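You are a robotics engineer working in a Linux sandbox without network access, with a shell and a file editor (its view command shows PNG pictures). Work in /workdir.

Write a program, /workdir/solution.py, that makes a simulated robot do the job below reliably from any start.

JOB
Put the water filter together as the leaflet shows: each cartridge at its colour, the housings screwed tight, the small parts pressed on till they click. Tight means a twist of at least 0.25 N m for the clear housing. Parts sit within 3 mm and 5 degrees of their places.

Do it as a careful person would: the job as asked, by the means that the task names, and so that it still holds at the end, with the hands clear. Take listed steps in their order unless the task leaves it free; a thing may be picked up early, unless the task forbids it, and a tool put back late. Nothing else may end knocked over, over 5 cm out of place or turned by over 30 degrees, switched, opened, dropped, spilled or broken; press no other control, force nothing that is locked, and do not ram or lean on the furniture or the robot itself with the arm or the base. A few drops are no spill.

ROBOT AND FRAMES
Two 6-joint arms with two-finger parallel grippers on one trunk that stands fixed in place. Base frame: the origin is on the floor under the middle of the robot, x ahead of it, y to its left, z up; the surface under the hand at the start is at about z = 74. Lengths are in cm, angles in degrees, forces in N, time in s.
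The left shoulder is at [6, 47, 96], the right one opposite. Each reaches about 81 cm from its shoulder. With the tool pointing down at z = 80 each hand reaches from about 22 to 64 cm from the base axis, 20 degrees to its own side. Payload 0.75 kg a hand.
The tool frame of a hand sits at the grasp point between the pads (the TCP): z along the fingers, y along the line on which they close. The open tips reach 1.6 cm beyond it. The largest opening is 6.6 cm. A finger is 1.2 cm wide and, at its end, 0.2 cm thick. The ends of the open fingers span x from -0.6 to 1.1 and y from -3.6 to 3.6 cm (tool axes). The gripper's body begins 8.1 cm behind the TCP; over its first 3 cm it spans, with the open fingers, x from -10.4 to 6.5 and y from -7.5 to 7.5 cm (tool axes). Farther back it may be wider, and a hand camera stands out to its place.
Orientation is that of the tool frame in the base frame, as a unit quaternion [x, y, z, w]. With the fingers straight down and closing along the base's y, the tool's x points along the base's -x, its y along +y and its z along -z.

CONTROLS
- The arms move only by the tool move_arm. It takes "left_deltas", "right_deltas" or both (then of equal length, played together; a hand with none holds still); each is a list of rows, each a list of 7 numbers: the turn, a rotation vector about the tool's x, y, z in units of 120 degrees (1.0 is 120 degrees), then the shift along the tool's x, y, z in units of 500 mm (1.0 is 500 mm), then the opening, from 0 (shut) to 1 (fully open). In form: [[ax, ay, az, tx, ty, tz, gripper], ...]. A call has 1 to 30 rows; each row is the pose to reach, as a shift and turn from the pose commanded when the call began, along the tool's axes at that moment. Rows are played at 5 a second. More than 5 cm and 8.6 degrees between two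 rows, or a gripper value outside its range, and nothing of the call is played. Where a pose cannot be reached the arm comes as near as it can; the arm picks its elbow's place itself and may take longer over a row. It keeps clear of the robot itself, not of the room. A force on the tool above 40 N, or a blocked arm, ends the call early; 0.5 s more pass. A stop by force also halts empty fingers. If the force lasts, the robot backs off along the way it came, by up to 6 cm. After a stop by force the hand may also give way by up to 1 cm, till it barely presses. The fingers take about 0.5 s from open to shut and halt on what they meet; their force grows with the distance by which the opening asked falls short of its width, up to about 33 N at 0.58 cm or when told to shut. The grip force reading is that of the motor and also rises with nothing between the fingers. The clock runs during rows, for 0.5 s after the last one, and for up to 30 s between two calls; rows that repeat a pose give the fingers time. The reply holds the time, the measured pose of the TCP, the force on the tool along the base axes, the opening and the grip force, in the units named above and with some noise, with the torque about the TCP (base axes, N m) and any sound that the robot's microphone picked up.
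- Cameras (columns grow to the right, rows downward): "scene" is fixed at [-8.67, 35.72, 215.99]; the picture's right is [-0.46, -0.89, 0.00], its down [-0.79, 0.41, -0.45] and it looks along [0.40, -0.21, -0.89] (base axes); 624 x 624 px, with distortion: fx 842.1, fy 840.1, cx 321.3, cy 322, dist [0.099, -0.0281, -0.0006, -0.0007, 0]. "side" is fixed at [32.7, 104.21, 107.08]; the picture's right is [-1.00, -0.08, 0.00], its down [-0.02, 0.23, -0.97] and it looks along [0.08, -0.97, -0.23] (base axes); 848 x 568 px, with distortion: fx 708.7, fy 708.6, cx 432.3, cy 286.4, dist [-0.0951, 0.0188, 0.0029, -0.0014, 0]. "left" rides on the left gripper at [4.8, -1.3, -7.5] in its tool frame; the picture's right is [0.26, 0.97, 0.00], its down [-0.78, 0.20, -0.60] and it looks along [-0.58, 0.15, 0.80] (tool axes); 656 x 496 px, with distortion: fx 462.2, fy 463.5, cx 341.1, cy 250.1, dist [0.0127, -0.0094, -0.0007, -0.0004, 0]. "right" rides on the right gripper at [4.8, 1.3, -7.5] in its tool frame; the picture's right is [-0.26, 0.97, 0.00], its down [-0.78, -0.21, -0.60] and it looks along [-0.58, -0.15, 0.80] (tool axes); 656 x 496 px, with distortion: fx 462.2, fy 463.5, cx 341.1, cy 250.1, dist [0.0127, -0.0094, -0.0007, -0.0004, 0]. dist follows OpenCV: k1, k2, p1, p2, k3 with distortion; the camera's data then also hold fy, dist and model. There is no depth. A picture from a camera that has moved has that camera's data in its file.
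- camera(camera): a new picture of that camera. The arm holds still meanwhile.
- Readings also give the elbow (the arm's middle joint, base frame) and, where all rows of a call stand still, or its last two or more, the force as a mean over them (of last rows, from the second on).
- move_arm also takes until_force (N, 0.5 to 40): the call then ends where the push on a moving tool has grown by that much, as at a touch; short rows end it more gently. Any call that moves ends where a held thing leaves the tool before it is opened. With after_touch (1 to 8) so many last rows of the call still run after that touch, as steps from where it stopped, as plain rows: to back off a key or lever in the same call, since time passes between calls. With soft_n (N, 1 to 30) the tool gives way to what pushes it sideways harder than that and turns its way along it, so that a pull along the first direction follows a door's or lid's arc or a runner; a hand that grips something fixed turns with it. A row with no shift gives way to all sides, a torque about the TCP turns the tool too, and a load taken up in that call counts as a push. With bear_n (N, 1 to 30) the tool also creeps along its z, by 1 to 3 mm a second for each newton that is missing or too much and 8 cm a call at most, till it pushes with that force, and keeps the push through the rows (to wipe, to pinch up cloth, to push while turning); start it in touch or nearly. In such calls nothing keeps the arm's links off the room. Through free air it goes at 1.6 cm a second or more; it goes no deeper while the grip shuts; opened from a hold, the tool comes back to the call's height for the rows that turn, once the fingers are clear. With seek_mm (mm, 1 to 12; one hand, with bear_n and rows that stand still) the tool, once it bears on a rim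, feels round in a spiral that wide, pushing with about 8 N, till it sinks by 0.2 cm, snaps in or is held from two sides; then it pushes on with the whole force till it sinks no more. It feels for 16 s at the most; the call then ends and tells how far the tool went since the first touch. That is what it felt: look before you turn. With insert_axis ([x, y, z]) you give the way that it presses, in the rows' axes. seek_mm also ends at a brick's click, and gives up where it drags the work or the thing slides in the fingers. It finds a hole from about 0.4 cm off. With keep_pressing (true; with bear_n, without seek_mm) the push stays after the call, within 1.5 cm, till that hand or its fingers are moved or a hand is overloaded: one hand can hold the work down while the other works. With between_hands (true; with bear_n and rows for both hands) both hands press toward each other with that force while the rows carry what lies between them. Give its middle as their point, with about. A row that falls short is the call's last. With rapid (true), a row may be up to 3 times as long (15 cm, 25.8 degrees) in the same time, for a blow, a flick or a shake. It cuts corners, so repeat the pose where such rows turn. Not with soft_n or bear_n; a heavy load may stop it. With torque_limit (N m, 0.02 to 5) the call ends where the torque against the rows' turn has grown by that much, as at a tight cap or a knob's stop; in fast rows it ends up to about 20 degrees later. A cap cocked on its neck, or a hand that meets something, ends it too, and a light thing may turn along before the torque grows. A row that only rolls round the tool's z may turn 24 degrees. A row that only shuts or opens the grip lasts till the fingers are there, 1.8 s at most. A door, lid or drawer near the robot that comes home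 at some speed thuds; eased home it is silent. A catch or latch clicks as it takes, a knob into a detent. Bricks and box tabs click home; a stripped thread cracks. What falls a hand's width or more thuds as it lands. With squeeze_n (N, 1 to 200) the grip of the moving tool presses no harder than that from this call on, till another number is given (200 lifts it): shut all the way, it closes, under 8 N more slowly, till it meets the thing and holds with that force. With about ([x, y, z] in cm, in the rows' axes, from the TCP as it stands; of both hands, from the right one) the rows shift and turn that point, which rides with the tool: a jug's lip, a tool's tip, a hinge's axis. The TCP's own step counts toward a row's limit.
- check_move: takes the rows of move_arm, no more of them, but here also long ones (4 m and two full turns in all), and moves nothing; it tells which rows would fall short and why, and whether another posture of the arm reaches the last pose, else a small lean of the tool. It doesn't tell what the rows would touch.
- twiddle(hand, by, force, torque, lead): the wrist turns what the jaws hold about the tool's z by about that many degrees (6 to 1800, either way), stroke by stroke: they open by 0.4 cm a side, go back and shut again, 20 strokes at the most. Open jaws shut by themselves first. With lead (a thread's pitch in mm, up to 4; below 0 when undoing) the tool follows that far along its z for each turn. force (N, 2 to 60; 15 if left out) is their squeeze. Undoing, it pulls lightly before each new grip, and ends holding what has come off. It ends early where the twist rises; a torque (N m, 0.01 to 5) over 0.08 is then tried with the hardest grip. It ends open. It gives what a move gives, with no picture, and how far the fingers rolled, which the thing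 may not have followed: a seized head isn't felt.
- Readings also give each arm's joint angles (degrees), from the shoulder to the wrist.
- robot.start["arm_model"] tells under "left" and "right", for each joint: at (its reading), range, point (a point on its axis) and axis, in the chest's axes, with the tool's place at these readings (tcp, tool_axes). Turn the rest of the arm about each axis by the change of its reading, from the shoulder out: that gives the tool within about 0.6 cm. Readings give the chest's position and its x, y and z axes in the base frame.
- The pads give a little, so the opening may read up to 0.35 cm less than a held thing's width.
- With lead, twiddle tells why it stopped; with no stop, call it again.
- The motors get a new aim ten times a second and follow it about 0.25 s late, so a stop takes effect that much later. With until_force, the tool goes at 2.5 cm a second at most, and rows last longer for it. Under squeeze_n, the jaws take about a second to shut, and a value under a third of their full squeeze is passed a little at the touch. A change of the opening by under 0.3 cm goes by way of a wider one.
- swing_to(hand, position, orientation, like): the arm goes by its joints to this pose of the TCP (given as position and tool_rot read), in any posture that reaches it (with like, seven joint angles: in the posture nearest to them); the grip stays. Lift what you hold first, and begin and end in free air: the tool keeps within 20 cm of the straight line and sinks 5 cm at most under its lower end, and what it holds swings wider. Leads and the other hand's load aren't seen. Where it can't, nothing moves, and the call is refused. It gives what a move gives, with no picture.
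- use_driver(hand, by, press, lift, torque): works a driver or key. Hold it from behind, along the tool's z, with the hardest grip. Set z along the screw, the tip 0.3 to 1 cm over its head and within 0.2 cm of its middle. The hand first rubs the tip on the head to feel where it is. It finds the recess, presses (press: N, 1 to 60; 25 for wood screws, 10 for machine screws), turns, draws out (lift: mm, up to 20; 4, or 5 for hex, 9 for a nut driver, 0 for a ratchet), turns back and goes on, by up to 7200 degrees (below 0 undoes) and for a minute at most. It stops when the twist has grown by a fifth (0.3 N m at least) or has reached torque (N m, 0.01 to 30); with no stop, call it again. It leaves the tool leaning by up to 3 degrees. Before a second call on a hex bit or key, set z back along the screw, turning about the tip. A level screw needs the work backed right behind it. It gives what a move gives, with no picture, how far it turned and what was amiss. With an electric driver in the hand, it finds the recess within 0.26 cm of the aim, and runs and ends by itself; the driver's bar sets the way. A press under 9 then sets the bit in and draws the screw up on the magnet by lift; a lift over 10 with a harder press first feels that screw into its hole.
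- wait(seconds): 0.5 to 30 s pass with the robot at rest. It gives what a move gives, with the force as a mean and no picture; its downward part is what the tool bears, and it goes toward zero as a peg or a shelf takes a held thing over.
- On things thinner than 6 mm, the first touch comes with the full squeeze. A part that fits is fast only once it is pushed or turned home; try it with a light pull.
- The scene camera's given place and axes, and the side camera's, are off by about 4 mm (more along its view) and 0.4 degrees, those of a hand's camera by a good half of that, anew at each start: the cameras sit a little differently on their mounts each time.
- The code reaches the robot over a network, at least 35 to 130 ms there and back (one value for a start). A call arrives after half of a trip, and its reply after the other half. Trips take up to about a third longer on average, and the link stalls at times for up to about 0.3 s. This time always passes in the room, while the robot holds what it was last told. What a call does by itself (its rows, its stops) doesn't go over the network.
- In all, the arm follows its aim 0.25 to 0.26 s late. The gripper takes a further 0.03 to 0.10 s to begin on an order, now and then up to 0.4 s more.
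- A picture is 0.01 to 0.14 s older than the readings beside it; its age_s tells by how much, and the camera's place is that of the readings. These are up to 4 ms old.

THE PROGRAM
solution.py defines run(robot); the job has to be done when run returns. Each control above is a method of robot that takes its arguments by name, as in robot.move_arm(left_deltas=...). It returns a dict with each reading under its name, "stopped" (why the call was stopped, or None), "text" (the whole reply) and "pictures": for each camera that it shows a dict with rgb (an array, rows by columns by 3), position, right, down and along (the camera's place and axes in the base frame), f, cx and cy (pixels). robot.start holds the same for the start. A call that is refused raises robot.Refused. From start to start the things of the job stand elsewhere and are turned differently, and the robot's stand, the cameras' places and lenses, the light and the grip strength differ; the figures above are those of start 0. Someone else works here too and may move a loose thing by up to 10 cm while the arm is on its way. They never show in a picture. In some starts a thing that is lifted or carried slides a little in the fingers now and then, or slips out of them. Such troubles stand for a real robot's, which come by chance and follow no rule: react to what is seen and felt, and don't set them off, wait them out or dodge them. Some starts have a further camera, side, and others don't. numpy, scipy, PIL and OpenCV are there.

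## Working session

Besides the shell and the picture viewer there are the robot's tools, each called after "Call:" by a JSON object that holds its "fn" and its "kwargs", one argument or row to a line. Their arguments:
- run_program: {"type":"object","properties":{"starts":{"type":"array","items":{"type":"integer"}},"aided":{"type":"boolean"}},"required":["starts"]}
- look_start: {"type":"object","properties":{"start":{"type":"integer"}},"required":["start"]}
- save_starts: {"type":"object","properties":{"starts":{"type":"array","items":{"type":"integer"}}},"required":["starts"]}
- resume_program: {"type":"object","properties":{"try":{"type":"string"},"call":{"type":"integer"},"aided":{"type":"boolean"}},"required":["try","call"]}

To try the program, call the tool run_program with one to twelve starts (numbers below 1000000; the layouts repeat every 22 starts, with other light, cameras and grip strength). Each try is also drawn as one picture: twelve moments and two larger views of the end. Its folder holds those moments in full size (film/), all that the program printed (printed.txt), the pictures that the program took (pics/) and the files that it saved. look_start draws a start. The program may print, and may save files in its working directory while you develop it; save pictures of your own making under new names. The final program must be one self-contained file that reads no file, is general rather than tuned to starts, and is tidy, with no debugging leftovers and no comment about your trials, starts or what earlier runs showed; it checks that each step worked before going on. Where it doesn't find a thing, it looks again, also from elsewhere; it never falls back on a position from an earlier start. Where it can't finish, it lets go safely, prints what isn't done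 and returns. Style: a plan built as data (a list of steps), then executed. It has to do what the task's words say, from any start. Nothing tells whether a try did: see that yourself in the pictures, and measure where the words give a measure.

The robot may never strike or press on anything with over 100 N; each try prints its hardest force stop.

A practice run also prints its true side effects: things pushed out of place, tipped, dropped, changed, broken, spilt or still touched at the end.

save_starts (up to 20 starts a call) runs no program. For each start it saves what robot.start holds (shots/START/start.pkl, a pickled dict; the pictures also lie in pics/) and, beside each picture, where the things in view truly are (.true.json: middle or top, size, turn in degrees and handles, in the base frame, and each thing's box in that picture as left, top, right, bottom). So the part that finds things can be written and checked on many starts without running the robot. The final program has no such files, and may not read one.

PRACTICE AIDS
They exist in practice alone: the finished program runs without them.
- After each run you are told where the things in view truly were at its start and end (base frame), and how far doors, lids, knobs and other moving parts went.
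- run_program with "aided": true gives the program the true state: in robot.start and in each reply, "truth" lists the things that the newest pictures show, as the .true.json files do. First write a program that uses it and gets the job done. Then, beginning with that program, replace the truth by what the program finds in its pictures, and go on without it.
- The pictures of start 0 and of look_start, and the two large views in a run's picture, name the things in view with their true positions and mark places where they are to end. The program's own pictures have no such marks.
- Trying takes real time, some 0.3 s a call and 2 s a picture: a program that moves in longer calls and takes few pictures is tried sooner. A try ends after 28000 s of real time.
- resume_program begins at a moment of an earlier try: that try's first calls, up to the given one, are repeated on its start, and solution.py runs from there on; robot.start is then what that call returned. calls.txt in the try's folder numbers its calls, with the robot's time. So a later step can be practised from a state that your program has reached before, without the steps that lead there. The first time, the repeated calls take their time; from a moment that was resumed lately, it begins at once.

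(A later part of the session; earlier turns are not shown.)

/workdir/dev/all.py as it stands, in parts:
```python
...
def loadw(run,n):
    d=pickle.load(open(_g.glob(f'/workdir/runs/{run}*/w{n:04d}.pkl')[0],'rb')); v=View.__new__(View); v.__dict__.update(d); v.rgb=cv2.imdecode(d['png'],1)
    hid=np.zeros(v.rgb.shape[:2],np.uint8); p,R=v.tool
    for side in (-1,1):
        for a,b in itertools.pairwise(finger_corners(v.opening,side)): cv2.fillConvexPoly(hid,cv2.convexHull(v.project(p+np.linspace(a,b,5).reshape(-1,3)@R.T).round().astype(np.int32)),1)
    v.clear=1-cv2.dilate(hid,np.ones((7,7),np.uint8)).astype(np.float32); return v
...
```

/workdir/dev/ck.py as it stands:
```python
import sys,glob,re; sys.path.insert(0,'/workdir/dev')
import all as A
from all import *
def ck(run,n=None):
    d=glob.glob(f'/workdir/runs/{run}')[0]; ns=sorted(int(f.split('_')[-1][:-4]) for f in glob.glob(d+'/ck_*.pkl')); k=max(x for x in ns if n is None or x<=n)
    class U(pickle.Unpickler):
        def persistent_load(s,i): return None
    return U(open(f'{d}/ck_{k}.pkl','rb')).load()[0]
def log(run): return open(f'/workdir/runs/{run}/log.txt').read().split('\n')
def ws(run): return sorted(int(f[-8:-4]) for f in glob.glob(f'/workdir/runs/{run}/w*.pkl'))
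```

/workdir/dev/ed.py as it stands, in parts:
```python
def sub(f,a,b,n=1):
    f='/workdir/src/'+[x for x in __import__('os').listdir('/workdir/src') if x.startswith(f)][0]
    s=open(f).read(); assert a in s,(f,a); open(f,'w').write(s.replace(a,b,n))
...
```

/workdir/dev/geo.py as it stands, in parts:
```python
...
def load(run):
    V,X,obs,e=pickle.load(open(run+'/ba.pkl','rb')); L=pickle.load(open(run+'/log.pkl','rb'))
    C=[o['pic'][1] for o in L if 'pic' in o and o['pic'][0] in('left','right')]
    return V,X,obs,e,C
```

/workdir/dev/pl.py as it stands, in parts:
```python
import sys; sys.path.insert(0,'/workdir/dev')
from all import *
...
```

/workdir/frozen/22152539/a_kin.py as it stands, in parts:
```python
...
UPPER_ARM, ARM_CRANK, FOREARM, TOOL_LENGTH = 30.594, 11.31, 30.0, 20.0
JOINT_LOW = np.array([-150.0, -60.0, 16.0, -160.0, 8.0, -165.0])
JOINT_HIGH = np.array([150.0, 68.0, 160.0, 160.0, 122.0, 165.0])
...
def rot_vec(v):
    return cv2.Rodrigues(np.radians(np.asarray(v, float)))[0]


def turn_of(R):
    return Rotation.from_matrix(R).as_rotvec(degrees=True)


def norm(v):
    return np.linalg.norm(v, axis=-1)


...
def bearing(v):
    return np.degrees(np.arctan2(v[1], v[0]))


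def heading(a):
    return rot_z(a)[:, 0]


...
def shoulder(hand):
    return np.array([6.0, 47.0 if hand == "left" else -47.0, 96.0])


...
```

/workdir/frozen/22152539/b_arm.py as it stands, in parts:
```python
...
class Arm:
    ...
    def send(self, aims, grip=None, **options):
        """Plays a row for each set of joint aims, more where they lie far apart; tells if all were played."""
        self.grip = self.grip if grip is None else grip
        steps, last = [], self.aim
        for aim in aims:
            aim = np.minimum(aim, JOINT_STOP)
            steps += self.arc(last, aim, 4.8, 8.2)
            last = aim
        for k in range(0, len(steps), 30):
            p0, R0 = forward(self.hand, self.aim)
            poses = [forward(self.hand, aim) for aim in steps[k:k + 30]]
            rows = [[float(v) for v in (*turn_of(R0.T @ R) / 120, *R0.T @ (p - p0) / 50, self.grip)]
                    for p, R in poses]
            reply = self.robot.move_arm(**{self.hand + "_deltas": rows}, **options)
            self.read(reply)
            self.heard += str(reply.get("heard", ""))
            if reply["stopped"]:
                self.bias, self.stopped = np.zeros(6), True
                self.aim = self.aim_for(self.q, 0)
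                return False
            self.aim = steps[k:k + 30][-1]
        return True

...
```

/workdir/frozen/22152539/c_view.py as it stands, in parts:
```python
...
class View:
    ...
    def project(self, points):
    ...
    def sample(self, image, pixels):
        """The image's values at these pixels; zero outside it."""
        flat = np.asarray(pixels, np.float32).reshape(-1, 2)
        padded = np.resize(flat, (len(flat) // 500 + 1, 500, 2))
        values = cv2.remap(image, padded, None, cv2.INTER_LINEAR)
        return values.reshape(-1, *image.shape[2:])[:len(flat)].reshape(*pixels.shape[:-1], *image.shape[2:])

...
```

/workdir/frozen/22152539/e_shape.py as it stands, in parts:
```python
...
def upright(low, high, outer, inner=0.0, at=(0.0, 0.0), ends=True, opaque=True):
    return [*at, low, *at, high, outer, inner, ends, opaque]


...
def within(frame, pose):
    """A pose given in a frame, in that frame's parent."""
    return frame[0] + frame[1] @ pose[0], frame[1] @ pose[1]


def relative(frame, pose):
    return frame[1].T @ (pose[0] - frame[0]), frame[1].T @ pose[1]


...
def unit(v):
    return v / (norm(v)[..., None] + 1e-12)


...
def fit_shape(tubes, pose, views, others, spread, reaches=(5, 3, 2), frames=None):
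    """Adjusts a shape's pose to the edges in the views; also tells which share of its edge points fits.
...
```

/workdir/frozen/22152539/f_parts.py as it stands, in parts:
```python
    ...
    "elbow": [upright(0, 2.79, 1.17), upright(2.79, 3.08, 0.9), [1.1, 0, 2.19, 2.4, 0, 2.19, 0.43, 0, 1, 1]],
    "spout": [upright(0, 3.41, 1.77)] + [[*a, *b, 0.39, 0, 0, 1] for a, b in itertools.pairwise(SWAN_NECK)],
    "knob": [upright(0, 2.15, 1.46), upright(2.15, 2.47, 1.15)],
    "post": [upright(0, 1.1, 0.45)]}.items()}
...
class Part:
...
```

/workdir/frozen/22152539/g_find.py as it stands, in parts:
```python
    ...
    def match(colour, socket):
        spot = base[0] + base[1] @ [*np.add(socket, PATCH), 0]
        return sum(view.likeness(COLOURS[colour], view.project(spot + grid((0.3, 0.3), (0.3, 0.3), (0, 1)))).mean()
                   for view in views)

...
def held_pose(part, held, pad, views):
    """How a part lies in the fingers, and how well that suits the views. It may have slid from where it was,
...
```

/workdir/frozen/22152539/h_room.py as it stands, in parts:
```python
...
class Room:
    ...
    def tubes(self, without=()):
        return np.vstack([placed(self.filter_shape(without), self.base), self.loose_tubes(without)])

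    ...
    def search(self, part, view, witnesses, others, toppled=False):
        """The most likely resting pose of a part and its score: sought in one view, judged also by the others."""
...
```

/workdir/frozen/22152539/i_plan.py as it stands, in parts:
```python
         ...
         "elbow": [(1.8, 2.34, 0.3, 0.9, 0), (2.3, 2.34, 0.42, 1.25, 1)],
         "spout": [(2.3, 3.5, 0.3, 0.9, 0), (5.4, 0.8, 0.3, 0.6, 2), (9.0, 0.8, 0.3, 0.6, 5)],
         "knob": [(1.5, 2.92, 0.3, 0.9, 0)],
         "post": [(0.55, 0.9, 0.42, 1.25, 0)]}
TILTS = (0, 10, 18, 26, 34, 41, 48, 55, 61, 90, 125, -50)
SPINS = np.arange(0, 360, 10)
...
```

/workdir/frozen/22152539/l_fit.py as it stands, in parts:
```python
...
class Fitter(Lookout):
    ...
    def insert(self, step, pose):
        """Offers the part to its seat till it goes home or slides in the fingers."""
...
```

```bash
cd /workdir && cat > /tmp/sp2.py <<'E'
from ck import *
from scipy.optimize import minimize
def shape(seam=1.65,w=.04,top=3.41,r=1.77,cone=True):
    T=[upright(0,seam-w,r),upright(seam+w,top,r)] if seam else [upright(0,top,r)]
    if cone: T+=[upright(top,top+.2,1.3,ends=False),upright(top+.2,top+.4,.85,ends=False)]
    return np.array(T+[[*a,*b,.39,0,0,1] for a,b in itertools.pairwise(SWAN_NECK)],float)
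if __name__=='__main__':
  # profile of brightness along the collar's axis in seated views
  for run in ('029_start67','029_start68','029_start69','029_start78','029_start80','029_start85'):
    f=ck(run); part=[p for p in f.room.parts if p.kind=='spout'][0]; W=ws(run)[-2:]
    views=[loadw(run,n) for n in W]
    pose,sh=fit_shape(shape(0),within(f.room.base,part.seat),views,f.room.tubes([part]),[.15,.15,.2,.01,.01,5],(7,4,3,2))
    for v in views:
        a=bearing(v.p-pose[0]); zs=np.arange(1.2,2.2,.02)
        P=np.array([[pose[0]+1.77*heading(a+d)+z*UP for d in range(-50,51,3)] for z in zs])
        pr=v.sample(v.tones,v.project(P)).mean((1,2)); k=(pr-cv2.blur(pr[:,None],(1,15))[:,0]).argmin()
        print(run,v.call,round(sh,2),relative(f.room.base,pose)[0],'seam',round(zs[k],2),round(pr[k]/np.median(pr),2),round(norm(v.p-pose[0])))
E
dev/py /tmp/sp2.py
```

```text
029_start67 1209 0.68 [13.45  2.97 -0.12] seam 1.38 0.89 24
029_start67 1211 0.68 [13.45  2.97 -0.12] seam 1.2 0.88 31
029_start68 1555 0.52 [13.5   2.95 -0.01] seam 1.2 0.89 26
029_start68 1557 0.52 [13.5   2.95 -0.01] seam 1.2 0.91 25
029_start69 1111 0.59 [13.52  3.05  0.1 ] seam 1.36 0.91 25
029_start69 1113 0.59 [13.52  3.05  0.1 ] seam 1.3 0.89 31
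029_start78 1051 0.57 [13.51  3.06  0.05] seam 1.32 0.86 24
029_start78 1053 0.57 [13.51  3.06  0.05] seam 1.46 0.92 22
029_start80 1064 0.56 [13.47  2.98  0.02] seam 1.52 0.98 22
029_start80 1066 0.56 [13.47  2.98  0.02] seam 1.42 0.92 26
029_start85 967 0.59 [13.55  2.99 -0.05] seam 1.36 0.89 29
029_start85 969 0.59 [13.55  2.99 -0.05] seam 1.3 0.84 24
```

```bash
cd /workdir && cat > /tmp/sp3.py <<'E'
from ck import *
sys.path.insert(0,'/tmp')
from sp2 import shape
sets=[('029_start68',1541),('029_start68',1545),('029_start80',1047),('029_start80',1050),('029_start78',1005),('029_start78',1008),('029_start67',978)]
V=[loadw(r,n) for r,n in sets]
def fit(S,v,held):
    ch,sh=fit_shape(S,ORIGIN,[v],NOTHING,[.15,.15,.15,3,3,3],(10,6,4,3,2),[within(v.tool,held)])
    return within(held,ch),sh
for (r,n),v in zip(sets,V):
    h,sh=fit(shape(0),v,v.held); pose=within(v.tool,h)
    a=bearing(pose[1].T@(v.p-pose[0])); zs=np.arange(-.3,3.8,.01)
    P=np.array([[pose[0]+pose[1]@(1.77*heading(a+d)+z*UP) for d in range(-40,41,2)] for z in zs])
    pr=v.sample(v.tones,v.project(P)).mean((1,2)); d=pr-cv2.blur(pr[:,None],(1,25))[:,0]; d[(zs<1)|(zs>2)]=0; k=d.argmin()
    dark=zs[(d<d[k]/2)&(abs(zs-zs[k])<.15)]
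    print(r,n,round(sh,2),h[0]-v.held[0],turn_of(h[1]@v.held[1].T),'seam',dark.min().round(2),dark.max().round(2))
E
dev/py /tmp/sp3.py
```

```text
029_start68 1541 0.65 [-0.12 -0.06  0.17] [ 0.44  1.49 -0.64] seam 1.3 1.35
029_start68 1545 0.57 [ 0.08  0.09 -0.13] [-0.45 -0.03  0.66] seam 1.32 1.36
029_start80 1047 0.58 [-0.1  -0.01 -0.03] [ 0.62 -3.51 -0.68] seam 1.35 1.4
029_start80 1050 0.48 [ 0.01 -0.03  0.1 ] [-0.16  1.2   0.18] seam 1.34 1.39
029_start78 1005 0.51 [-0.06 -0.05 -0.1 ] [ 0.76 -2.53 -0.82] seam 1.36 1.4
029_start78 1008 0.51 [-0.   -0.02  0.08] [ 0.66 -0.43 -0.68] seam 1.35 1.39
029_start67 978 0.45 [-0.01  0.02 -0.05] [-0.01 -0.95  0.01] seam 1.35 1.39
```

```bash
cd /workdir && cat > /tmp/sp4.py <<'E'
from ck import *
sys.path.insert(0,'/tmp')
from sp2 import shape
sets=[('029_start68',1541,2.3),('029_start80',1047,2.3),('029_start78',1005,2.3),('029_start67',978,2.3),('029_start69',1099,5.4),('029_start67',1160,2.3)]
V=[loadw(r,n) for r,n,_ in sets]
part=Part('spout','chrome')
for name,S in (('old',shape(0,cone=False)),('cone',shape(0)),('seam',shape(1.35,.025)),('r1.75',shape(1.35,.025,3.38,1.75)),('r1.8',shape(1.35,.025,3.45,1.8)),('top3.35',shape(1.35,.025,3.35,1.77))):
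    part.shape=S; print(name)
    for (r,n,h),v in zip(sets,V):
        pad=np.array([.3,0,.9 if h<3 else .6]); p,R=v.held; out=[]
        for pitch in range(-12,13,3):
            T=rot_vec([0,pitch,0]); pose=pad+T@(p-pad),T@R
            ch,sh=fit_shape(S,ORIGIN,[v],NOTHING,[.15,.15,.15,3,3,3],(10,6,4,3,2),[within(v.tool,pose)])
            out.append(f'{turn_of(within(pose,ch)[1]@R.T)[1]:5.1f}:{sh:.2f}')
        hh,sh=held_pose(part,v.held,pad,[v])
        print(' ',r[-2:],n,' '.join(out),'|',hh[0]-p,turn_of(hh[1]@R.T),round(sh,2))
E
dev/py /tmp/sp4.py
```

```text
old
  68 1541 -14.1:0.43  -4.9:0.44  -1.5:0.57   1.4:0.70   1.5:0.69   1.7:0.59   5.0:0.58   7.6:0.47  12.7:0.33 | [-0.14 -0.06  0.2 ] [ 0.43  1.32 -0.6 ] 0.69
  80 1047 -11.9:0.28  -8.3:0.34  -3.8:0.54  -3.7:0.53  -3.6:0.52  -1.6:0.52   4.1:0.43   3.5:0.34   6.6:0.33 | [-0.11 -0.01 -0.01] [ 0.62 -3.67 -0.66] 0.54
  78 1005 -13.6:0.25  -9.4:0.29  -4.0:0.44  -3.9:0.49  -2.6:0.44   1.9:0.45   2.8:0.50   9.1:0.38   7.7:0.38 | [-0.05 -0.01 -0.22] [ 0.14 -2.26 -0.15] 0.57
  67 978 -10.8:0.30  -6.4:0.33  -4.9:0.37  -2.5:0.39  -2.0:0.44   0.1:0.36   2.9:0.37   6.0:0.35  10.9:0.36 | [0.12 0.07 0.31] [-0.95  8.45  1.19] 0.47
  69 1099 -10.7:0.35  -7.8:0.41  -0.6:0.72  -0.1:0.75   1.0:0.64   1.6:0.71   2.3:0.71   7.6:0.49  12.8:0.35 | [-0.01 -0.03 -0.03] [-0.  0. -0.] 0.76
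  67 1160 -10.2:0.31  -5.1:0.35  -0.8:0.58  -0.2:0.72  -0.0:0.71   0.1:0.71   0.5:0.66   3.2:0.46   9.2:0.30 | [-0.07  0.01  0.04] [ 0. -0.  0.] 0.68
cone
  68 1541 -13.0:0.44  -9.3:0.45  -3.9:0.48   1.4:0.67   1.5:0.65   1.6:0.60   5.1:0.56   8.2:0.46  12.7:0.33 | [-0.13 -0.06  0.19] [ 0.44  1.45 -0.6 ] 0.65
  80 1047 -11.1:0.30  -7.7:0.35  -3.7:0.57  -3.6:0.57  -3.5:0.58  -2.0:0.54  -0.1:0.57   3.7:0.37   7.3:0.31 | [-0.11 -0.01 -0.01] [ 0.63 -3.56 -0.65] 0.62
  78 1005 -13.7:0.25  -8.0:0.30  -3.5:0.46  -4.1:0.50  -2.5:0.51   1.2:0.47   2.7:0.56   7.3:0.43   7.9:0.40 | [ 0.   -0.07  0.05] [ 0.69  1.86 -0.81] 0.54
  67 978 -10.0:0.29  -6.5:0.35  -3.3:0.40  -2.1:0.46  -1.0:0.45   0.6:0.37   2.7:0.38   6.4:0.38  10.6:0.33 | [-0.05  0.03  0.07] [-0.01 -0.   -0.  ] 0.43
  69 1099 -10.9:0.34  -7.9:0.39  -0.6:0.71  -0.1:0.73   0.7:0.66   1.6:0.69   2.3:0.69   7.6:0.45  12.7:0.33 | [-0.   -0.03 -0.04] [-0.  0.  0.] 0.75
  67 1160 -11.0:0.31  -5.4:0.33  -1.9:0.54  -0.3:0.69  -0.0:0.69   0.1:0.70   0.6:0.65   3.5:0.44   9.2:0.32 | [-0.07  0.01  0.04] [ 0. -0.  0.] 0.66
seam
  68 1541 -13.1:0.39  -9.7:0.41  -1.8:0.61   0.6:0.63   1.5:0.68   0.9:0.70   0.9:0.69   2.8:0.54   9.2:0.38 | [-0.15 -0.06  0.17] [ 0.41  0.4  -0.6 ] 0.65
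  80 1047  -8.6:0.34  -3.7:0.50  -3.7:0.59  -3.6:0.59  -3.5:0.60  -0.7:0.63  -0.7:0.63  -0.2:0.58   8.3:0.34 | [-0.05 -0.01  0.16] [0. 0. 0.] 0.53
  78 1005  -9.3:0.29  -4.4:0.52  -4.3:0.55  -3.8:0.55  -1.8:0.64  -0.6:0.64  -0.3:0.60   4.8:0.41   6.9:0.38 | [ 0.03 -0.01 -0.17] [-0. -0. -0.] 0.64
  67 978  -6.2:0.43  -5.2:0.46  -3.6:0.59  -1.7:0.67  -0.6:0.56  -0.2:0.57   2.3:0.50   3.5:0.43   8.0:0.31 | [ 0.03  0.02 -0.1 ] [-0. -0. -0.] 0.57
  69 1099  -9.5:0.32  -7.3:0.33  -0.2:0.72   0.1:0.75   1.2:0.70   1.7:0.74   2.1:0.74   6.7:0.45  12.1:0.33 | [ 0.   -0.03 -0.05] [0. 0. 0.] 0.77
  67 1160 -11.9:0.30  -4.2:0.40  -1.6:0.62  -1.0:0.65  -0.5:0.65  -0.4:0.63   1.1:0.56   2.2:0.57  12.0:0.34 | [-0.05  0.01  0.04] [-0. -0. -0.] 0.64
r1.75
  68 1541 -13.1:0.40  -9.4:0.42  -2.0:0.60   0.5:0.65   1.1:0.68   1.1:0.68   1.2:0.64   1.7:0.66   9.8:0.40 | [-0.19 -0.07  0.03] [ 0.34 -2.39 -0.47] 0.72
  80 1047  -8.2:0.32  -3.3:0.52  -3.7:0.63  -3.6:0.63  -1.6:0.64  -1.3:0.63  -0.9:0.65  -0.3:0.58   5.4:0.36 | [-0.04 -0.02 -0.01] [ 0.42 -1.22 -0.52] 0.64
  78 1005  -8.6:0.28  -3.6:0.46  -4.4:0.51  -3.9:0.53  -1.6:0.58  -0.6:0.63  -0.4:0.54   5.1:0.45   7.2:0.34 | [ 0.06 -0.   -0.25] [ 0. -0.  0.] 0.58
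  67 978  -6.6:0.40  -5.5:0.44  -3.2:0.49  -2.0:0.59  -1.8:0.56  -0.5:0.54   1.9:0.52   3.2:0.43   7.0:0.36 | [ 0.06  0.03 -0.16] [-0. -0. -0.] 0.54
  69 1099  -9.6:0.32  -6.7:0.36  -0.2:0.71   0.1:0.74   0.6:0.72   1.7:0.73   2.1:0.75   8.0:0.43  12.4:0.30 | [ 0.03 -0.04 -0.18] [0. 0. 0.] 0.77
  67 1160 -11.6:0.30  -4.4:0.44  -2.0:0.61  -1.8:0.62  -1.6:0.62  -0.5:0.60   0.6:0.60   2.9:0.50  11.6:0.35 | [-0.05  0.    0.08] [-0. -0. -0.] 0.62
r1.8
  68 1541 -11.5:0.43 -10.4:0.41  -5.0:0.49   1.5:0.64   1.7:0.67   1.2:0.64   2.1:0.62   2.0:0.49   9.6:0.40 | [-0.12 -0.03  0.24] [ 0.35  1.62 -0.49] 0.67
  80 1047 -10.3:0.28  -3.7:0.57  -3.6:0.61  -3.4:0.61  -3.3:0.62  -1.0:0.65  -0.4:0.61   0.5:0.53   5.7:0.31 | [-0.07 -0.01  0.14] [ 0. -0.  0.] 0.58
  78 1005 -10.1:0.30  -4.1:0.57  -3.7:0.57  -3.5:0.58  -2.3:0.69  -1.3:0.69  -0.4:0.63   4.3:0.41   5.8:0.41 | [-0.02 -0.03 -0.02] [-0. -0. -0.] 0.6
  67 978  -5.6:0.45  -5.0:0.53  -2.2:0.53  -1.6:0.58  -0.4:0.61   0.5:0.57   1.0:0.54   2.9:0.43  10.4:0.35 | [-0.02  0.    0.01] [-0. -0. -0.] 0.57
  69 1099 -10.5:0.30  -2.1:0.57  -0.0:0.76   0.9:0.73   1.4:0.73   1.7:0.74   2.1:0.69   8.2:0.33  13.3:0.31 | [-0.04 -0.01  0.14] [-0.  0. -0.] 0.76
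  67 1160 -10.7:0.31  -5.9:0.45  -0.7:0.70  -0.3:0.74  -0.2:0.74  -0.2:0.73   2.4:0.52   2.4:0.54  12.5:0.27 | [-0.09  0.04  0.14] [-0. -0. -0.] 0.69
top3.35
  68 1541 -11.1:0.39  -7.7:0.37  -4.4:0.47  -1.1:0.68  -0.9:0.70  -0.0:0.69   1.3:0.58   1.8:0.61   8.5:0.42 | [-0.13 -0.03 -0.11] [-0.01 -1.9  -0.17] 0.75
  80 1047  -8.0:0.32  -4.2:0.48  -2.2:0.69  -2.0:0.71  -1.8:0.72  -1.3:0.69   0.2:0.54   2.7:0.50   8.0:0.36 | [-0.06  0.   -0.04] [ 0.34 -1.69 -0.42] 0.71
  78 1005  -9.8:0.29  -3.2:0.56  -2.5:0.64  -2.2:0.71  -1.8:0.66  -1.5:0.63   0.4:0.47   5.5:0.45   4.7:0.44 | [ 0.03 -0.01 -0.17] [ 0. -0.  0.] 0.61
  67 978  -7.1:0.41  -5.0:0.55  -2.7:0.63  -2.4:0.64  -1.4:0.58   0.6:0.58   2.4:0.50   2.9:0.46  10.0:0.34 | [ 0.05  0.02 -0.16] [ 0. -0.  0.] 0.61
  69 1099  -8.9:0.33  -6.0:0.38  -0.4:0.76   0.0:0.74   0.4:0.73   1.8:0.70   3.5:0.64   8.2:0.42  15.0:0.33 | [-0.03 -0.03 -0.09] [-0.  0.  0.] 0.76
  67 1160 -11.8:0.28  -6.3:0.34  -2.3:0.64  -2.0:0.65  -1.8:0.64  -2.0:0.62  -0.1:0.68   0.1:0.73  11.8:0.36 | [-0.07  0.01  0.1 ] [ 0. -0.  0.] 0.63
```

```bash
cd /workdir && cat > /tmp/sp5.py <<'E'
from ck import *
sys.path.insert(0,'/tmp')
from sp2 import shape
sets=[('029_start68',1541,2.3),('029_start80',1047,2.3),('029_start78',1005,2.3),('029_start78',1008,2.3),('029_start67',978,2.3),('029_start69',1099,5.4),('029_start67',1160,2.3),('029_start67',1196,5.4)]
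V=[loadw(r,n) for r,n,_ in sets]
for r_,top,seam,w in [(1.8,3.4,1.36,.025),(1.8,3.36,1.36,.025),(1.8,3.4,1.39,.025),(1.79,3.38,1.36,.025),(1.79,3.38,1.36,.018),(1.79,3.38,1.36,.035),(1.77,3.35,1.35,.025),(1.77,3.32,1.35,.025)]:
    S=shape(seam,w,top,r_); res=[]
    for (r,n,h),v in zip(sets,V):
        pad=np.array([.3,0,.9 if h<3 else .6]); p,R=v.held; out=[]
        for pitch in range(-4,5,2):
            T=rot_vec([0,pitch,0]); pose=pad+T@(p-pad),T@R
            ch,sh=fit_shape(S,ORIGIN,[v],NOTHING,[.15,.15,.15,3,3,3],(10,6,4,3,2),[within(v.tool,pose)])
            q=within(pose,ch); out.append((sh,turn_of(q[1]@R.T)[1],*(q[0]+h*q[1][:,2]-p-h*R[:,2])[[0,2]]))
        res.append(max(out))
    res=np.array(res); print(r_,top,seam,w,'share',res[:,0].mean().round(3),'pitch',res[:,1].round(1),'dx',res[:,2],'dz',res[:,3])
E
dev/py /tmp/sp5.py
```

```text
1.8 3.4 1.36 0.025 share 0.68 pitch [-1.5 -1.6 -1.9 -0.5 -2.5  0.6 -0.1 -0.5] dx [-0.12 -0.06 -0.03 -0.03 -0.03 -0.08 -0.08 -0.04] dz [-0.02  0.05 -0.11  0.12 -0.06  0.12  0.03  0.2 ]
1.8 3.36 1.36 0.025 share 0.67 pitch [-1.1 -1.6 -2.2 -0.2 -2.2  0.  -2.2 -1.6] dx [-0.11 -0.04 -0.02 -0.03 -0.02 -0.1  -0.07 -0.05] dz [-0.03 -0.02 -0.15  0.1  -0.1   0.09 -0.02  0.3 ]
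1.8 3.4 1.39 0.025 share 0.672 pitch [-2.7 -2.5 -3.1 -1.1 -2.6 -0.1 -0.4  0.5] dx [-0.11 -0.05 -0.01 -0.01 -0.   -0.07 -0.08 -0.06] dz [-0.07  0.01 -0.18  0.07 -0.09  0.12  0.03  0.13]
1.79 3.38 1.36 0.025 share 0.674 pitch [-1.6 -1.9 -1.9 -0.4 -2.2  0.2 -0.1 -0.7] dx [-0.1  -0.04 -0.01 -0.01 -0.   -0.07 -0.07 -0.05] dz [-0.07 -0.02 -0.16  0.06 -0.12  0.05 -0.02  0.2 ]
1.79 3.38 1.36 0.018 share 0.663 pitch [-1.2 -2.1 -2.5 -0.5 -2.6 -0.2 -2.1 -0.7] dx [-0.11 -0.04 -0.01 -0.02 -0.   -0.06 -0.07 -0.05] dz [-0.05 -0.03 -0.2   0.06 -0.13  0.05 -0.01  0.2 ]
1.79 3.38 1.36 0.035 share 0.672 pitch [-0.9 -1.9 -2.2 -0.7 -2.4  0.1 -0.  -0.6] dx [-0.1  -0.04 -0.01 -0.01 -0.01 -0.07 -0.07 -0.05] dz [-0.05 -0.02 -0.17  0.06 -0.12  0.05 -0.02  0.18]
1.77 3.35 1.35 0.025 share 0.671 pitch [-1.1 -2.  -2.2  0.5 -2.2  0.4 -0.1 -1. ] dx [-0.16 -0.01  0.02  0.01  0.03 -0.05 -0.04 -0.04] dz [ 0.14 -0.11 -0.27  0.02 -0.22 -0.08 -0.11  0.11]
1.77 3.32 1.35 0.025 share 0.672 pitch [-1.7 -1.9 -2.1 -1.6 -1.6  0.1 -0.3 -1.1] dx [-0.07 -0.    0.02  0.01  0.04 -0.06 -0.04 -0.06] dz [-0.21 -0.15 -0.29 -0.05 -0.22 -0.1  -0.17  0.11]
```

```bash
cd /workdir && grep -c "out of reach" runs/029*/log.txt; cat > /tmp/pl2.py <<'E'
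from ck import *
for d in sorted(glob.glob('/workdir/runs/029_*')):
    run=d.split('/')[-1]; L=log(run); base=None
    for i,l in enumerate(L):
        m=re.match(r'\s*(\d+) too far (\S+) (\S+) (\w+) \((\S+) (\S+)\) (\S+) \[(\S+) (\S+)',l)
        if not m: continue
        n=int(m[1]); pulls=[]; stops=0
        for k in L[i+1:]:
            if 'too far' in k or 'checkpoint' in k: break
            if ' pull ' in k: pulls.append(k)
            stops+='blocked' in k
        if not pulls: continue
        room=ck(run,n).room; post=np.array([float(m[5]),float(m[6]),0]); way=np.array([float(m[8]),float(m[9]),0]); ln=norm(way); way/=ln
        at=room.base[0]+room.base[1]@post; rad=unit((at-shoulder(m[4]))*[1,1,0]); lever=np.cross(room.base[1]@post,way)[2]
        F=19/np.sqrt(1+(lever/13)**2); done=float(re.findall(r'\] (\S+) \[',pulls[-1])[-1])
        print(run[-2:],n,m[4],post[:2],'tilt',m[7],'len',round(ln),'done',done,'calls',len(pulls),'stops',stops,'F',round(F),'Ft',round(abs(np.cross(rad,way)[2])*F,1),'out',round(norm((at-shoulder(m[4]))[:2])),'rad',round(rad@way,2),'parts',sum(bool(p.seat) for p in room.parts),'far',m[2])
E
dev/py /tmp/pl2.py
```

```text
runs/029_start67/log.txt:0
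runs/029_start68/log.txt:0
runs/029_start69/log.txt:0
runs/029_start70/log.txt:1
runs/029_start71/log.txt:0
runs/029_start77/log.txt:0
runs/029_start78/log.txt:0
runs/029_start80/log.txt:0
runs/029_start82/log.txt:0
runs/029_start85/log.txt:0
68 1154 left [13.5 -4. ] tilt 34 len 6 done 5.3 calls 17 stops 16 F 17 Ft 14.4 out 63 rad -0.55 parts 13 far 11.47
68 1189 left [13.5 -4. ] tilt 26 len 6 done 1.24 calls 17 stops 16 F 19 Ft 18.4 out 63 rad -0.24 parts 13 far 8.59
68 1221 left [13.5 -4. ] tilt 26 len 6 done 1.09 calls 17 stops 16 F 19 Ft 18.4 out 63 rad -0.24 parts 13 far 8.51
68 1255 left [13.5 -4. ] tilt 26 len 4 done 1.58 calls 13 stops 12 F 18 Ft 18.2 out 63 rad 0.11 parts 13 far 8.10
68 1283 left [13.5  3. ] tilt 26 len 2 done 1.72 calls 3 stops 1 F 17 Ft 16.7 out 57 rad -0.29 parts 13 far 8.88
68 1302 left [13.5  3. ] tilt 26 len 2 done 2.6 calls 3 stops 0 F 13 Ft 5.9 out 57 rad -0.89 parts 13 far 8.36
68 1320 left [13.5 -4. ] tilt 26 len 2 done 2.11 calls 3 stops 0 F 14 Ft 3.9 out 63 rad 0.96 parts 13 far 5.64
68 1336 left [13.5 -4. ] tilt 10 len 5 done 4.86 calls 8 stops 6 F 15 Ft 9.0 out 63 rad -0.81 parts 13 far 8.26
69 962 left [13.5  3. ] tilt 26 len 6 done 6.31 calls 9 stops 0 F 14 Ft 0.9 out 56 rad -1.0 parts 13 far 7.75
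77 112 left [ 0.8 -4.8] tilt 26 len 3 done 3.22 calls 5 stops 3 F 18 Ft 13.7 out 63 rad -0.64 parts 0 far 2.66
78 64 left [-15.   -4.6] tilt 26 len 4 done 3.88 calls 6 stops 0 F 18 Ft 10.3 out 57 rad -0.82 parts 0 far 3.09
80 109 right [ 0.8 -4.8] tilt 26 len 4 done 4.02 calls 6 stops 0 F 18 Ft 7.9 out 61 rad -0.9 parts 0 far 3.70
82 64 left [-15.   -4.6] tilt 34 len 2 done 1.81 calls 2 stops 0 F 13 Ft 4.4 out 65 rad -0.94 parts 0 far 1.81
```

```bash
cd /workdir && cat dev/ed.py && cp -r src keep/src_029 && cat > /tmp/e1.py <<'E'
import sys; sys.path.insert(0,'/workdir/dev')
from ed import *
sub('a','-60.0, 16.0, -160.0','-60.0, 22.0, -160.0')
sub('b','''            if reply["stopped"]:
''','''            if reply["stopped"] or "out of reach" in reply["text"]:
''')
sub('f','''    "spout": [upright(0, 3.41, 1.77)] + [[*a, *b, 0.39, 0, 0, 1] for a, b in itertools.pairwise(SWAN_NECK)],
''','''    "spout": [upright(0, 1.335, 1.8), upright(1.385, 3.4, 1.8), upright(3.4, 3.6, 1.3, ends=False),
              upright(3.6, 3.8, 0.85, ends=False), *([*a, *b, 0.39, 0, 0, 1] for a, b in itertools.pairwise(SWAN_NECK))],
''')
sub('i','''"spout": [(2.3, 3.5, 0.3, 0.9, 0), (5.4, 0.8, 0.3, 0.6, 2), (9.0, 0.8, 0.3, 0.6, 5)],''',
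 '''"spout": [(5.4, 0.8, 0.3, 0.6, 0), (2.3, 3.6, 0.3, 0.9, 1), (9.0, 0.8, 0.3, 0.6, 5)],''')
sub('i','48, 55, 61, 90, 125, -50)','48, 55, 61, 72, 90, 125, -50)')
E
python /tmp/e1.py; grep -n "shape\[0" src/*.py; cat dev/pl.py | head -40; ls keep | head -50
```

```text
def sub(f,a,b,n=1):
    f='/workdir/src/'+[x for x in __import__('os').listdir('/workdir/src') if x.startswith(f)][0]
    s=open(f).read(); assert a in s,(f,a); open(f,'w').write(s.replace(a,b,n))
def between(f,a,b,new):
    f='/workdir/src/'+[x for x in __import__('os').listdir('/workdir/src') if x.startswith(f)][0]
    s=open(f).read(); i=s.index(a); j=s.index(b,i) if b else len(s); open(f,'w').write(s[:i]+new+s[j:])
src/g_find.py:136:        p, R = p + part.shape[0, 5] * R[:, 2], R @ rot_y(180)
src/g_find.py:191:    mark = mark[0] + mark[1] @ [part.shape[0, 7] + 0.25, 0, part.shape[0, 5] * 0.9]
import sys; sys.path.insert(0,'/workdir/dev')
from all import *
import all as A
ARMS=[Arm.__new__(Arm) for h in HANDS]
for a,h in zip(ARMS,HANDS): a.hand=h; a.offset=np.zeros(6); a.opening=6.6; a.q=inverse(h,*parked(h))
def mount(h):
    s=-1 if h=='left' else 1; R=np.array([[-.26*s,.97,0],[-.78,-.21*s,-.6],[-.58,-.15*s,.8]]).T; u,_,vt=np.linalg.svd(R); return np.array([4.8,1.3*s,-7.5]),u@vt
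def dry(room,verbose=True):
    for _ in range(5):
        far=too_far(room.base)
        if far.max()<=(1.5 if _==0 else .5): break
        pull=choose_pull(ARMS,room); print('  far',far,pull and (pull[0].hand,pull[2],[p.name for p in room.loose() if Fitter.blocks(None,p,pull)]))
        if not pull: break
        room.base=pull[3][-1]
    plan=make_plan(room,('white','black','orange')); e=shut_in(ARMS,room,plan); plan=e+[s for s in plan if s not in e]; o=''
    for step in plan:
        t0=time.time(); o+=f' | {step.kind[:4]}'
        for hop in range(8):
            j=choose_journey(ARMS,room,[p for p in room.loose() if (p.kind,p.colour)==(step.kind,step.colour)],step); p=j.part
            o+=f" {'' if j.step else 'ASIDE:'+p.kind}{j.arm.hand[0].upper()}{j.hold.tilt}:{j.cost:.0f}"
            if j.cost==np.inf: break
            a=j.arm
            try:
                V=viewpoints(a,mount(a.hand),skin(placed(p.shape,p.pose)),room,room.tubes([p]),1)
                a.q=V[0]; route(a,a.solve(*j.grasp(4)),room.points(),room.floor,NOTHING)
                g=j.grasp(); held=relative(g,p.pose); p.pose=None; a.q=a.solve(g[0]+UP*j.rise,g[1])
                pose,final=j.next_stop(held,True)
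                t=tool_for((pose[0]+UP*(rise_from(p.kind) if final else LIFT),pose[1]),held)
                route(a,a.solve(*t),room.points(),room.floor,placed(p.shape,held))
                if final:
                    p.step,p.seat=step,room.seat(step); t=tool_for(pose,held); a.q=a.solve(t[0]-4*t[1][:,2],t[1])
                    V=viewpoints(a,mount(a.hand),skin(placed(p.shape,pose)),room,room.tubes([p]),2); route(a,V[0],room.points(),room.floor,NOTHING)
                    if p.kind=='housing':
                        r=turning_range(ARMS,room,(pose[0],np.eye(3)),room.points()); o+=f' turn {r[0].hand[0]}{r[1].tilt}/{r[2]-r[3]}'; p.seat=(p.seat[0]-UP,p.seat[1])
                    break
                p.pose=pose
            except Trouble as t: o+=f' !{t}'; p.step,p.seat,p.pose=step,room.seat(step),None; break
        if time.time()-t0>12: o+=f' ({time.time()-t0:.0f}s)'
    print(o,flush=True)
if __name__=='__main__':
room_0.pkl
room_1.pkl
room_11.pkl
room_2.pkl
room_4.pkl
room_8.pkl
room_9.pkl
src_029
```

```bash
cd /workdir && cat > /tmp/ls.py <<'E'
import glob,re,collections,numpy as np
D=collections.defaultdict(list)
for f in glob.glob('/workdir/runs/02[89]*/log.txt'):
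    first=False
    for l in open(f):
        if ' pick ' in l: first=True
        m=re.search(r'locate (\w+ [a-z ]+) \[.*\] (\S+) (\S+) (\S+)$',l)
        if m: D[m[1],first].append((float(m[2]),float(m[3]))); first=False
for k in sorted(D):
    a=np.array(D[k]); print(k,len(a),'share',np.percentile(a[:,0],[0,5,25,50]).round(2),'score',np.percentile(a[:,1],[0,5,25,50]).round(2))
E
python /tmp/ls.py; grep -h "weak" runs/029*/log.txt | awk '{print $3,$4,$5,$6}' | sort | awk '{k=$1" "$2; n[k]++; if(!(k in m)||$NF<m[k])m[k]=$NF} END{for(k in n)print k,n[k],m[k]}'
```

```text
('black cartridge', False) 21 share [0.51 0.54 0.56 0.67] score [0.57 0.64 0.73 0.78]
('black cartridge', True) 21 share [0.43 0.45 0.64 0.77] score [0.81 0.82 0.85 0.88]
('black knob', False) 16 share [0.41 0.42 0.48 0.55] score [0.4  0.41 0.43 0.47]
('black knob', True) 17 share [0.42 0.44 0.53 0.56] score [0.02 0.39 0.53 0.55]
('blue end cap', False) 83 share [0.24 0.56 0.63 0.71] score [0.   0.57 0.73 0.76]
('blue end cap', True) 90 share [0.24 0.39 0.68 0.71] score [0.45 0.59 0.72 0.76]
('chrome spout', False) 55 share [0.41 0.46 0.55 0.58] score [0.23 0.27 0.38 0.45]
('chrome spout', True) 70 share [0.22 0.47 0.56 0.59] score [0.16 0.29 0.35 0.4 ]
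('clear housing', False) 73 share [0.45 0.56 0.64 0.67] score [0.06 0.41 0.51 0.59]
('clear housing', True) 73 share [0.54 0.61 0.67 0.7 ] score [0.57 0.6  0.67 0.72]
('green elbow', False) 27 share [0.37 0.41 0.55 0.6 ] score [0.55 0.57 0.61 0.63]
('green elbow', True) 30 share [0.52 0.6  0.66 0.69] score [0.57 0.58 0.65 0.68]
('orange cartridge', False) 22 share [0.61 0.62 0.69 0.74] score [0.29 0.43 0.74 0.78]
('orange cartridge', True) 23 share [0.4  0.56 0.68 0.79] score [0.71 0.75 0.8  0.87]
('red seal', False) 85 share [0.25 0.5  0.68 0.73] score [0.02 0.25 0.74 0.78]
('red seal', True) 91 share [0.21 0.36 0.75 0.79] score [0.35 0.42 0.84 0.86]
('white cartridge', False) 19 share [0.49 0.52 0.58 0.69] score [0.53 0.53 0.72 0.75]
('white cartridge', True) 19 share [0.4  0.41 0.6  0.73] score [0.73 0.75 0.77 0.84]
('yellow drain cap', False) 20 share [0.48 0.5  0.55 0.62] score [0.35 0.56 0.64 0.67]
('yellow drain cap', True) 20 share [0.48 0.53 0.6  0.63] score [0.34 0.49 0.72 0.76]
red seal 7 0.00
chrome spout 38 0.42
yellow drain 1 0.55
blue end 7 0.00
black knob 1 0.00
```

```bash
cd /workdir && cat > /tmp/pop.py <<'E'
from ck import *
def calls(run):
    f=open(f'/workdir/runs/{run}/calls.pkl','rb'); out=[]
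    while True:
        try: out.append(pickle.load(f))
        except EOFError: return out
for d in sorted(glob.glob('/workdir/runs/029_*')):
    run=d.split('/')[-1]; C=calls(run); what=''
    for l in log(run):
        if ' pick ' in l: what=' '.join(l.split()[3:4]+l.split()[-6:-2])
        m=re.match(r'\s*(\d+) press (\d+) .*snap',l)
        if not m: continue
        n=int(m[1]); h='left' if 'left_deltas' in C[n][1] else 'right'; p0=np.array(C[n][2][h+'_position']); R0=Rotation.from_quat(C[n][2][h+'_tool_rot']).as_matrix()
        print(run[-2:],n,what,'press',m[2],'F',np.array(C[n][2][h+'_contact_force']),'T',np.array(C[n][2][h+'_torque']))
        for k in (1,2):
            o=C[n+k][2]; R=Rotation.from_quat(o[h+'_tool_rot']).as_matrix()
            print('      ',len(C[n+k][1][h+'_deltas']),np.array(o[h+'_position'])-p0,turn_of(R@R0.T),'F',np.array(o[h+'_contact_force']),'T',np.array(o[h+'_torque']),o.get('heard',''),C[n+3][2].get('heard','') if k==2 else '')
E
dev/py /tmp/pop.py | head -120
```

```text
67 891 elbow left 1.80 34 320 press 4 F [-1.   5.3  8. ] T [ 0.08 -0.11 -0.12]
       4 [0.   0.01 0.01] [ 0.02  0.04 -0.15] F [-2.7  0.8  3. ] T [0.2  0.11 0.09]  
       1 [ 0.02 -0.04 -0.06] [-0.2  -0.1  -0.06] F [ 1.5 -2.   0. ] T [0.05 0.08 0.08]  
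67 926 drain right 1.30 26 140 press 8 F [ 5.1  4.7 11. ] T [-0.02 -0.14  0.04]
       6 [ 0.01 -0.02  0.01] [-0.17  0.18 -0.02] F [2.6 2.8 3. ] T [-0.15  0.02 -0.02]  
       1 [ 0.   -0.02 -0.01] [-0.17  0.18 -0.02] F [-0.4 -0.1  0.9] T [-0.02 -0.03  0.01]  
67 956 knob right 1.50 26 40 press 12 F [12.9  9.2  8.2] T [ 0.05 -0.07 -0.07]
       7 [ 0.04  0.   -0.03] [-0.13  0.09 -0.16] F [ 3.9  1.2 -1.7] T [-0.21  0.01 -0.03]  
       1 [ 0.01  0.05 -0.04] [-0.04  0.25 -0.24] F [-0.1  1.3  0. ] T [-0.02 -0.05  0.  ]  
67 1204 spout right 5.40 41 90 press 4 F [6.6 3.6 4.8] T [-0.07  0.01 -0.12]
       3 [0.   0.   0.01] [-0.08  0.    0.21] F [2.1 2.9 0.6] T [-0.07  0.15 -0.09]  
       1 [-0.04  0.   -0.04] [0. 0. 0.] F [ 0.   0.1 -0.6] T [ 0.08 -0.02  0.06]  
68 864 elbow right 2.30 55 150 press 4 F [8.9 7.1 6.7] T [0.34 0.03 0.14]
       5 [-0.02  0.03  0.01] [ 0.04 -0.16  0.11] F [3.9 0.3 0.1] T [-0.03  0.01 -0.01] pop 
       1 [-0.03  0.05  0.04] [ 0.16 -0.26  0.27] F [2.8 0.3 0.2] T [-0.03  0.01  0.02]  
68 1082 elbow right 2.30 55 150 press 4 F [3.1 2.1 9.7] T [0.42 0.2  0.02]
       5 [-0.01  0.01  0.01] [ 0.19 -0.   -0.06] F [-0.3 -1.1  1.2] T [-0.22  0.24  0.17]  
       1 [0.   0.04 0.05] [ 0.3  -0.18  0.01] F [1.  0.1 0.1] T [-0.02  0.01  0.03]  pop
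68 1147 elbow right 2.30 48 150 press 4 F [ 0.4 -0.9 11.6] T [0.24 0.09 0.01]
       5 [-0.05 -0.01  0.04] [0.06 0.09 0.34] F [ 2.2  0.8 -2. ] T [-0.05 -0.02  0.  ]  
       1 [-0.1  -0.04 -0.01] [-0.17  0.38  0.46] F [-2.7 -1.2  0.8] T [ 0.04 -0.05 -0.07]  
68 1381 drain left 1.70 55 0 press 4 F [ 2.5 -3.5 11.6] T [-0.24  0.    0.09]
       5 [ 0.   -0.02  0.02] [0.06 0.15 0.11] F [-1.5  1.   2.8] T [0.04 0.02 0.03]  
       1 [ 0.   -0.02  0.01] [ 0.07 -0.07  0.04] F [ 0.2 -0.9  0.3] T [-0.07  0.08 -0.04]  
68 1518 knob left 1.50 26 20 press 8 F [ 9.5 -3.8  6.4] T [-0.23 -0.14 -0.01]
       5 [0.01 0.   0.01] [-0.27 -0.03  0.06] F [-0.7 -0.5  2.5] T [0.02 0.03 0.  ]  
       1 [0.   0.   0.01] [-0.25 -0.04 -0.04] F [ 0.4 -0.7  1.2] T [ 0.05 -0.02  0.  ]  
68 1550 spout left 2.30 55 220 press 8 F [11.1 -3.8  7.5] T [-0.29 -0.07 -0.16]
       5 [ 0.03 -0.03  0.  ] [0.19 0.11 0.21] F [-1.3  0.4  2.7] T [-0.27  0.23 -0.42]  
       1 [0.07 0.03 0.  ] [ 0.59 -0.17  0.07] F [ 0.5 -0.8  0.1] T [-0.02  0.   -0.03]  
69 820 elbow right 2.30 55 150 press 4 F [9.  6.4 4. ] T [0.17 0.06 0.14]
       5 [0.01 0.02 0.  ] [-0.03 -0.15  0.28] F [ 1.8 -0.1  0.2] T [-0.02  0.06  0.08] pop 
       1 [0.01 0.05 0.04] [0.21 0.05 0.14] F [1.1 1.5 1. ] T [-0.05  0.03  0.1 ]  
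69 881 elbow right 2.30 61 160 press 4 F [2.5 3.6 8.8] T [0.31 0.15 0.08]
       5 [0.04 0.03 0.  ] [-0.22 -0.22  0.13] F [-2.  -0.8 -0.1] T [0.   0.01 0.  ] pop 
       1 [0.09 0.04 0.11] [ 0.06 -0.27 -0.06] F [ 3.5  1.6 -0.5] T [-0.04  0.03  0.08]  
69 955 elbow right 2.30 55 150 press 4 F [-0.5  0.3  8.6] T [0.13 0.12 0.09]
       4 [ 0.01 -0.02 -0.01] [0.25 0.19 0.21] F [-2.6 -2.4  2.1] T [-0.11 -0.07 -0.19]  
       1 [ 0.03 -0.08 -0.11] [-0.12  0.22  0.35] F [-1.9 -0.8  0.7] T [ 0.03  0.   -0.01]  
69 1051 drain left 1.70 55 330 press 4 F [ 6.5 -3.   9.9] T [-0.2   0.08  0.  ]
       5 [-0.02  0.01  0.02] [-0.08  0.22  0.25] F [0.7 0.5 3.5] T [0.07 0.02 0.08]  
       1 [-0.08  0.05 -0.03] [0.21 0.22 0.07] F [-1.2 -0.1  1. ] T [-0.04 -0.08  0.09]  
69 1078 knob left 1.50 34 250 press 4 F [ 1.6 -1.3 14. ] T [-0.13  0.19  0.  ]
       4 [-0.01 -0.01  0.02] [0.12 0.09 0.06] F [0.7 1.7 4.3] T [ 0.11  0.12 -0.07]  
       1 [-0.01 -0.03  0.01] [0.12 0.09 0.06] F [-3.1  0.5  0.3] T [-0.01  0.08 -0.03]  
69 1106 spout left 5.40 34 280 press 4 F [ 1.5 -0.3 11.5] T [ 0.18 -0.12  0.01]
       3 [0.01 0.   0.01] [-0.03 -0.    0.11] F [ 0.4 -0.9  6.7] T [0.12 0.12 0.14]  
       1 [ 0.01 -0.03 -0.01] [-0.31 -0.09  0.28] F [-0.2 -0.2  0.3] T [0.02 0.   0.02]  
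77 974 elbow left 1.80 18 200 press 4 F [ 2.8 -1.5  9.3] T [-0.09  0.15 -0.02]
       3 [-0.02  0.    0.02] [ 0.07  0.09 -0.01] F [0.3 0.6 2.7] T [-0.02  0.16 -0.05]  
       1 [-0.02 -0.01  0.01] [ 0.07  0.09 -0.01] F [ 0.3 -0.5  0.9] T [ 0.04  0.06 -0.01]  
77 1005 drain left 1.30 18 310 press 4 F [ 4.2 -1.3  4.8] T [-0.12 -0.19  0.02]
       3 [0.01 0.   0.02] [0. 0. 0.] F [ 3.7 -2.  -0.6] T [ 0.02 -0.04 -0.03]  
       1 [0.03 0.04 0.  ] [ 0.11 -0.02  0.02] F [ 2.  -0.6 -0.4] T [-0.06 -0.06 -0.02]  
78 913 elbow left 1.80 18 200 press 4 F [ 4.3 -2.6  4.1] T [-0.2   0.01  0.03]
       3 [ 0.01  0.   -0.01] [0. 0. 0.] F [ 2.1 -0.6  2.3] T [ 0.01  0.26 -0.11]  
       1 [-0.01  0.01 -0.05] [0. 0. 0.] F [ 1.3 -0.5  0.4] T [ 0.02  0.09 -0.04]  
78 941 drain left 1.30 34 330 press 8 F [ 1.8 -0.6 12.1] T [-0.11 -0.2  -0.04]
       6 [-0.01  0.    0.01] [ 0.34  0.11 -0.17] F [-1.6  1.5  0.4] T [ 0.   -0.2   0.02]  
       1 [-0.04 -0.02 -0.01] [ 0.27  0.13 -0.3 ] F [-2.6  1.5  0.1] T [-0.04 -0.09 -0.02]  
78 983 knob right 1.50 34 150 press 8 F [6.5 6.7 9.2] T [ 0.06  0.04 -0.04]
       6 [-0.01  0.04 -0.05] [-0.12 -0.08  0.11] F [-0.2  0.3  4.3] T [-0.04 -0.02  0.01]  
       1 [-0.04  0.01 -0.07] [-0.12 -0.08  0.11] F [1.9 1.9 0. ] T [ 0.07 -0.06  0.01]  
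78 1046 spout right 2.30 48 120 press 4 F [2.2 1.9 5.2] T [ 0.02 -0.22  0.12]
       5 [ 0.    0.05 -0.02] [ 0.01 -0.04  0.03] F [0.7 1.2 0.2] T [-0.06 -0.04 -0.03]  
       1 [-0.08  0.03 -0.19] [0.08 0.13 0.05] F [2.2 2.4 0.2] T [-0.08  0.03  0.03]  
80 955 elbow left 1.80 34 190 press 4 F [ 5.2 -5.7  6.4] T [-0.1   0.26 -0.15]
       4 [-0.01 -0.02  0.  ] [0. 0. 0.] F [ 1.  -1.4 -1.4] T [-0.06  0.11 -0.09]  
       1 [-0.06  0.02 -0.24] [ 0.11 -0.09 -0.06] F [ 2.7 -1.6 -0.5] T [ 0.05  0.05 -0.03]  
80 991 drain right 1.30 26 200 press 12 F [ 9.4  7.4 10.3] T [-0.01 -0.09 -0.02]
       7 [0.   0.01 0.  ] [ 0.01  0.15 -0.24] F [0.7 1.1 0.7] T [-0.04  0.12 -0.02]  
       1 [-0.02  0.04 -0.01] [ 0.11  0.18 -0.22] F [0.3 0.  1. ] T [-0.05 -0.01 -0.01]  
80 1026 knob right 1.50 26 170 press 16 F [12.9  5.5 11.6] T [ 0.02 -0.19  0.04]
       8 [ 0.09  0.04 -0.06] [ 0.17 -0.31  0.01] F [1.4 1.6 2.5] T [-0.13  0.15  0.06]  
       1 [ 0.04 -0.01 -0.07] [ 0.09 -0.07 -0.36] F [0.2 0.  0.3] T [ 0.07 -0.08  0.  ]  
80 1059 spout right 2.30 48 90 press 8 F [ 1.2  0.  12. ] T [-0.27 -0.27  0.07]
       6 [-0.03  0.03 -0.02] [-0.16  0.25  0.43] F [-5.  -3.3  3.7] T [-0.13 -0.12 -0.05]  
       1 [-0.03  0.2   0.03] [-0.16  0.14  0.43] F [-0.6 -0.1 -0.2] T [0.01 0.01 0.02]  
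85 836 elbow left 1.80 26 190 press 4 F [ 0.7 -0.7 12. ] T [-0.18  0.04  0.04]
       3 [0.01 0.   0.  ] [0.07 0.15 0.3 ] F [-0.3 -0.9  5.9] T [-0.15  0.07 -0.04]  
       1 [-0.05  0.01 -0.04] [0.23 0.13 0.15] F [-0.1  0.5  0.7] T [0.   0.04 0.  ]  
85 864 drain left 1.30 26 70 press 4 F [-1.9  1.1  9.9] T [ 0.07 -0.06 -0.02]
       4 [-0.05  0.   -0.04] [0.01 0.37 0.44] F [ 0.  -0.1  0.3] T [-0.09  0.1   0.01]  
       1 [-0.09 -0.05 -0.05] [-0.03  0.36  0.07] F [-0.9 -0.2 -0.1] T [0.03 0.04 0.01]  
85 894 knob left 1.50 41 80 press 8 F [ 5.9 -5.3 10.4] T [ 0.05 -0.32 -0.05]
       7 [-0.02 -0.02  0.  ] [ 0.31 -0.13 -0.27] F [ 2.9 -3.4 -2.5] T [ 0.04 -0.02 -0.05]  
       1 [-0.06  0.04 -0.05] [0.24 0.19 0.19] F [-0.8  2.4  0.5] T [-0.08 -0.03 -0.05]  
85 962 spout right 5.40 -50 290 press 8 F [6.7 4.2 7.5] T [ 0.42 -1.01 -0.01]
       7 [0.   0.01 0.01] [-0.06  0.14 -0.26] F [-1.7 -2.3 -0.8] T [ 0.26 -1.   -0.17]  
       1 [-0.05  0.16 -0.06] [-0.03 -0.27  0.22] F [3.2 3.6 5.1] T [-0.03 -0.28 -0.06]  
```

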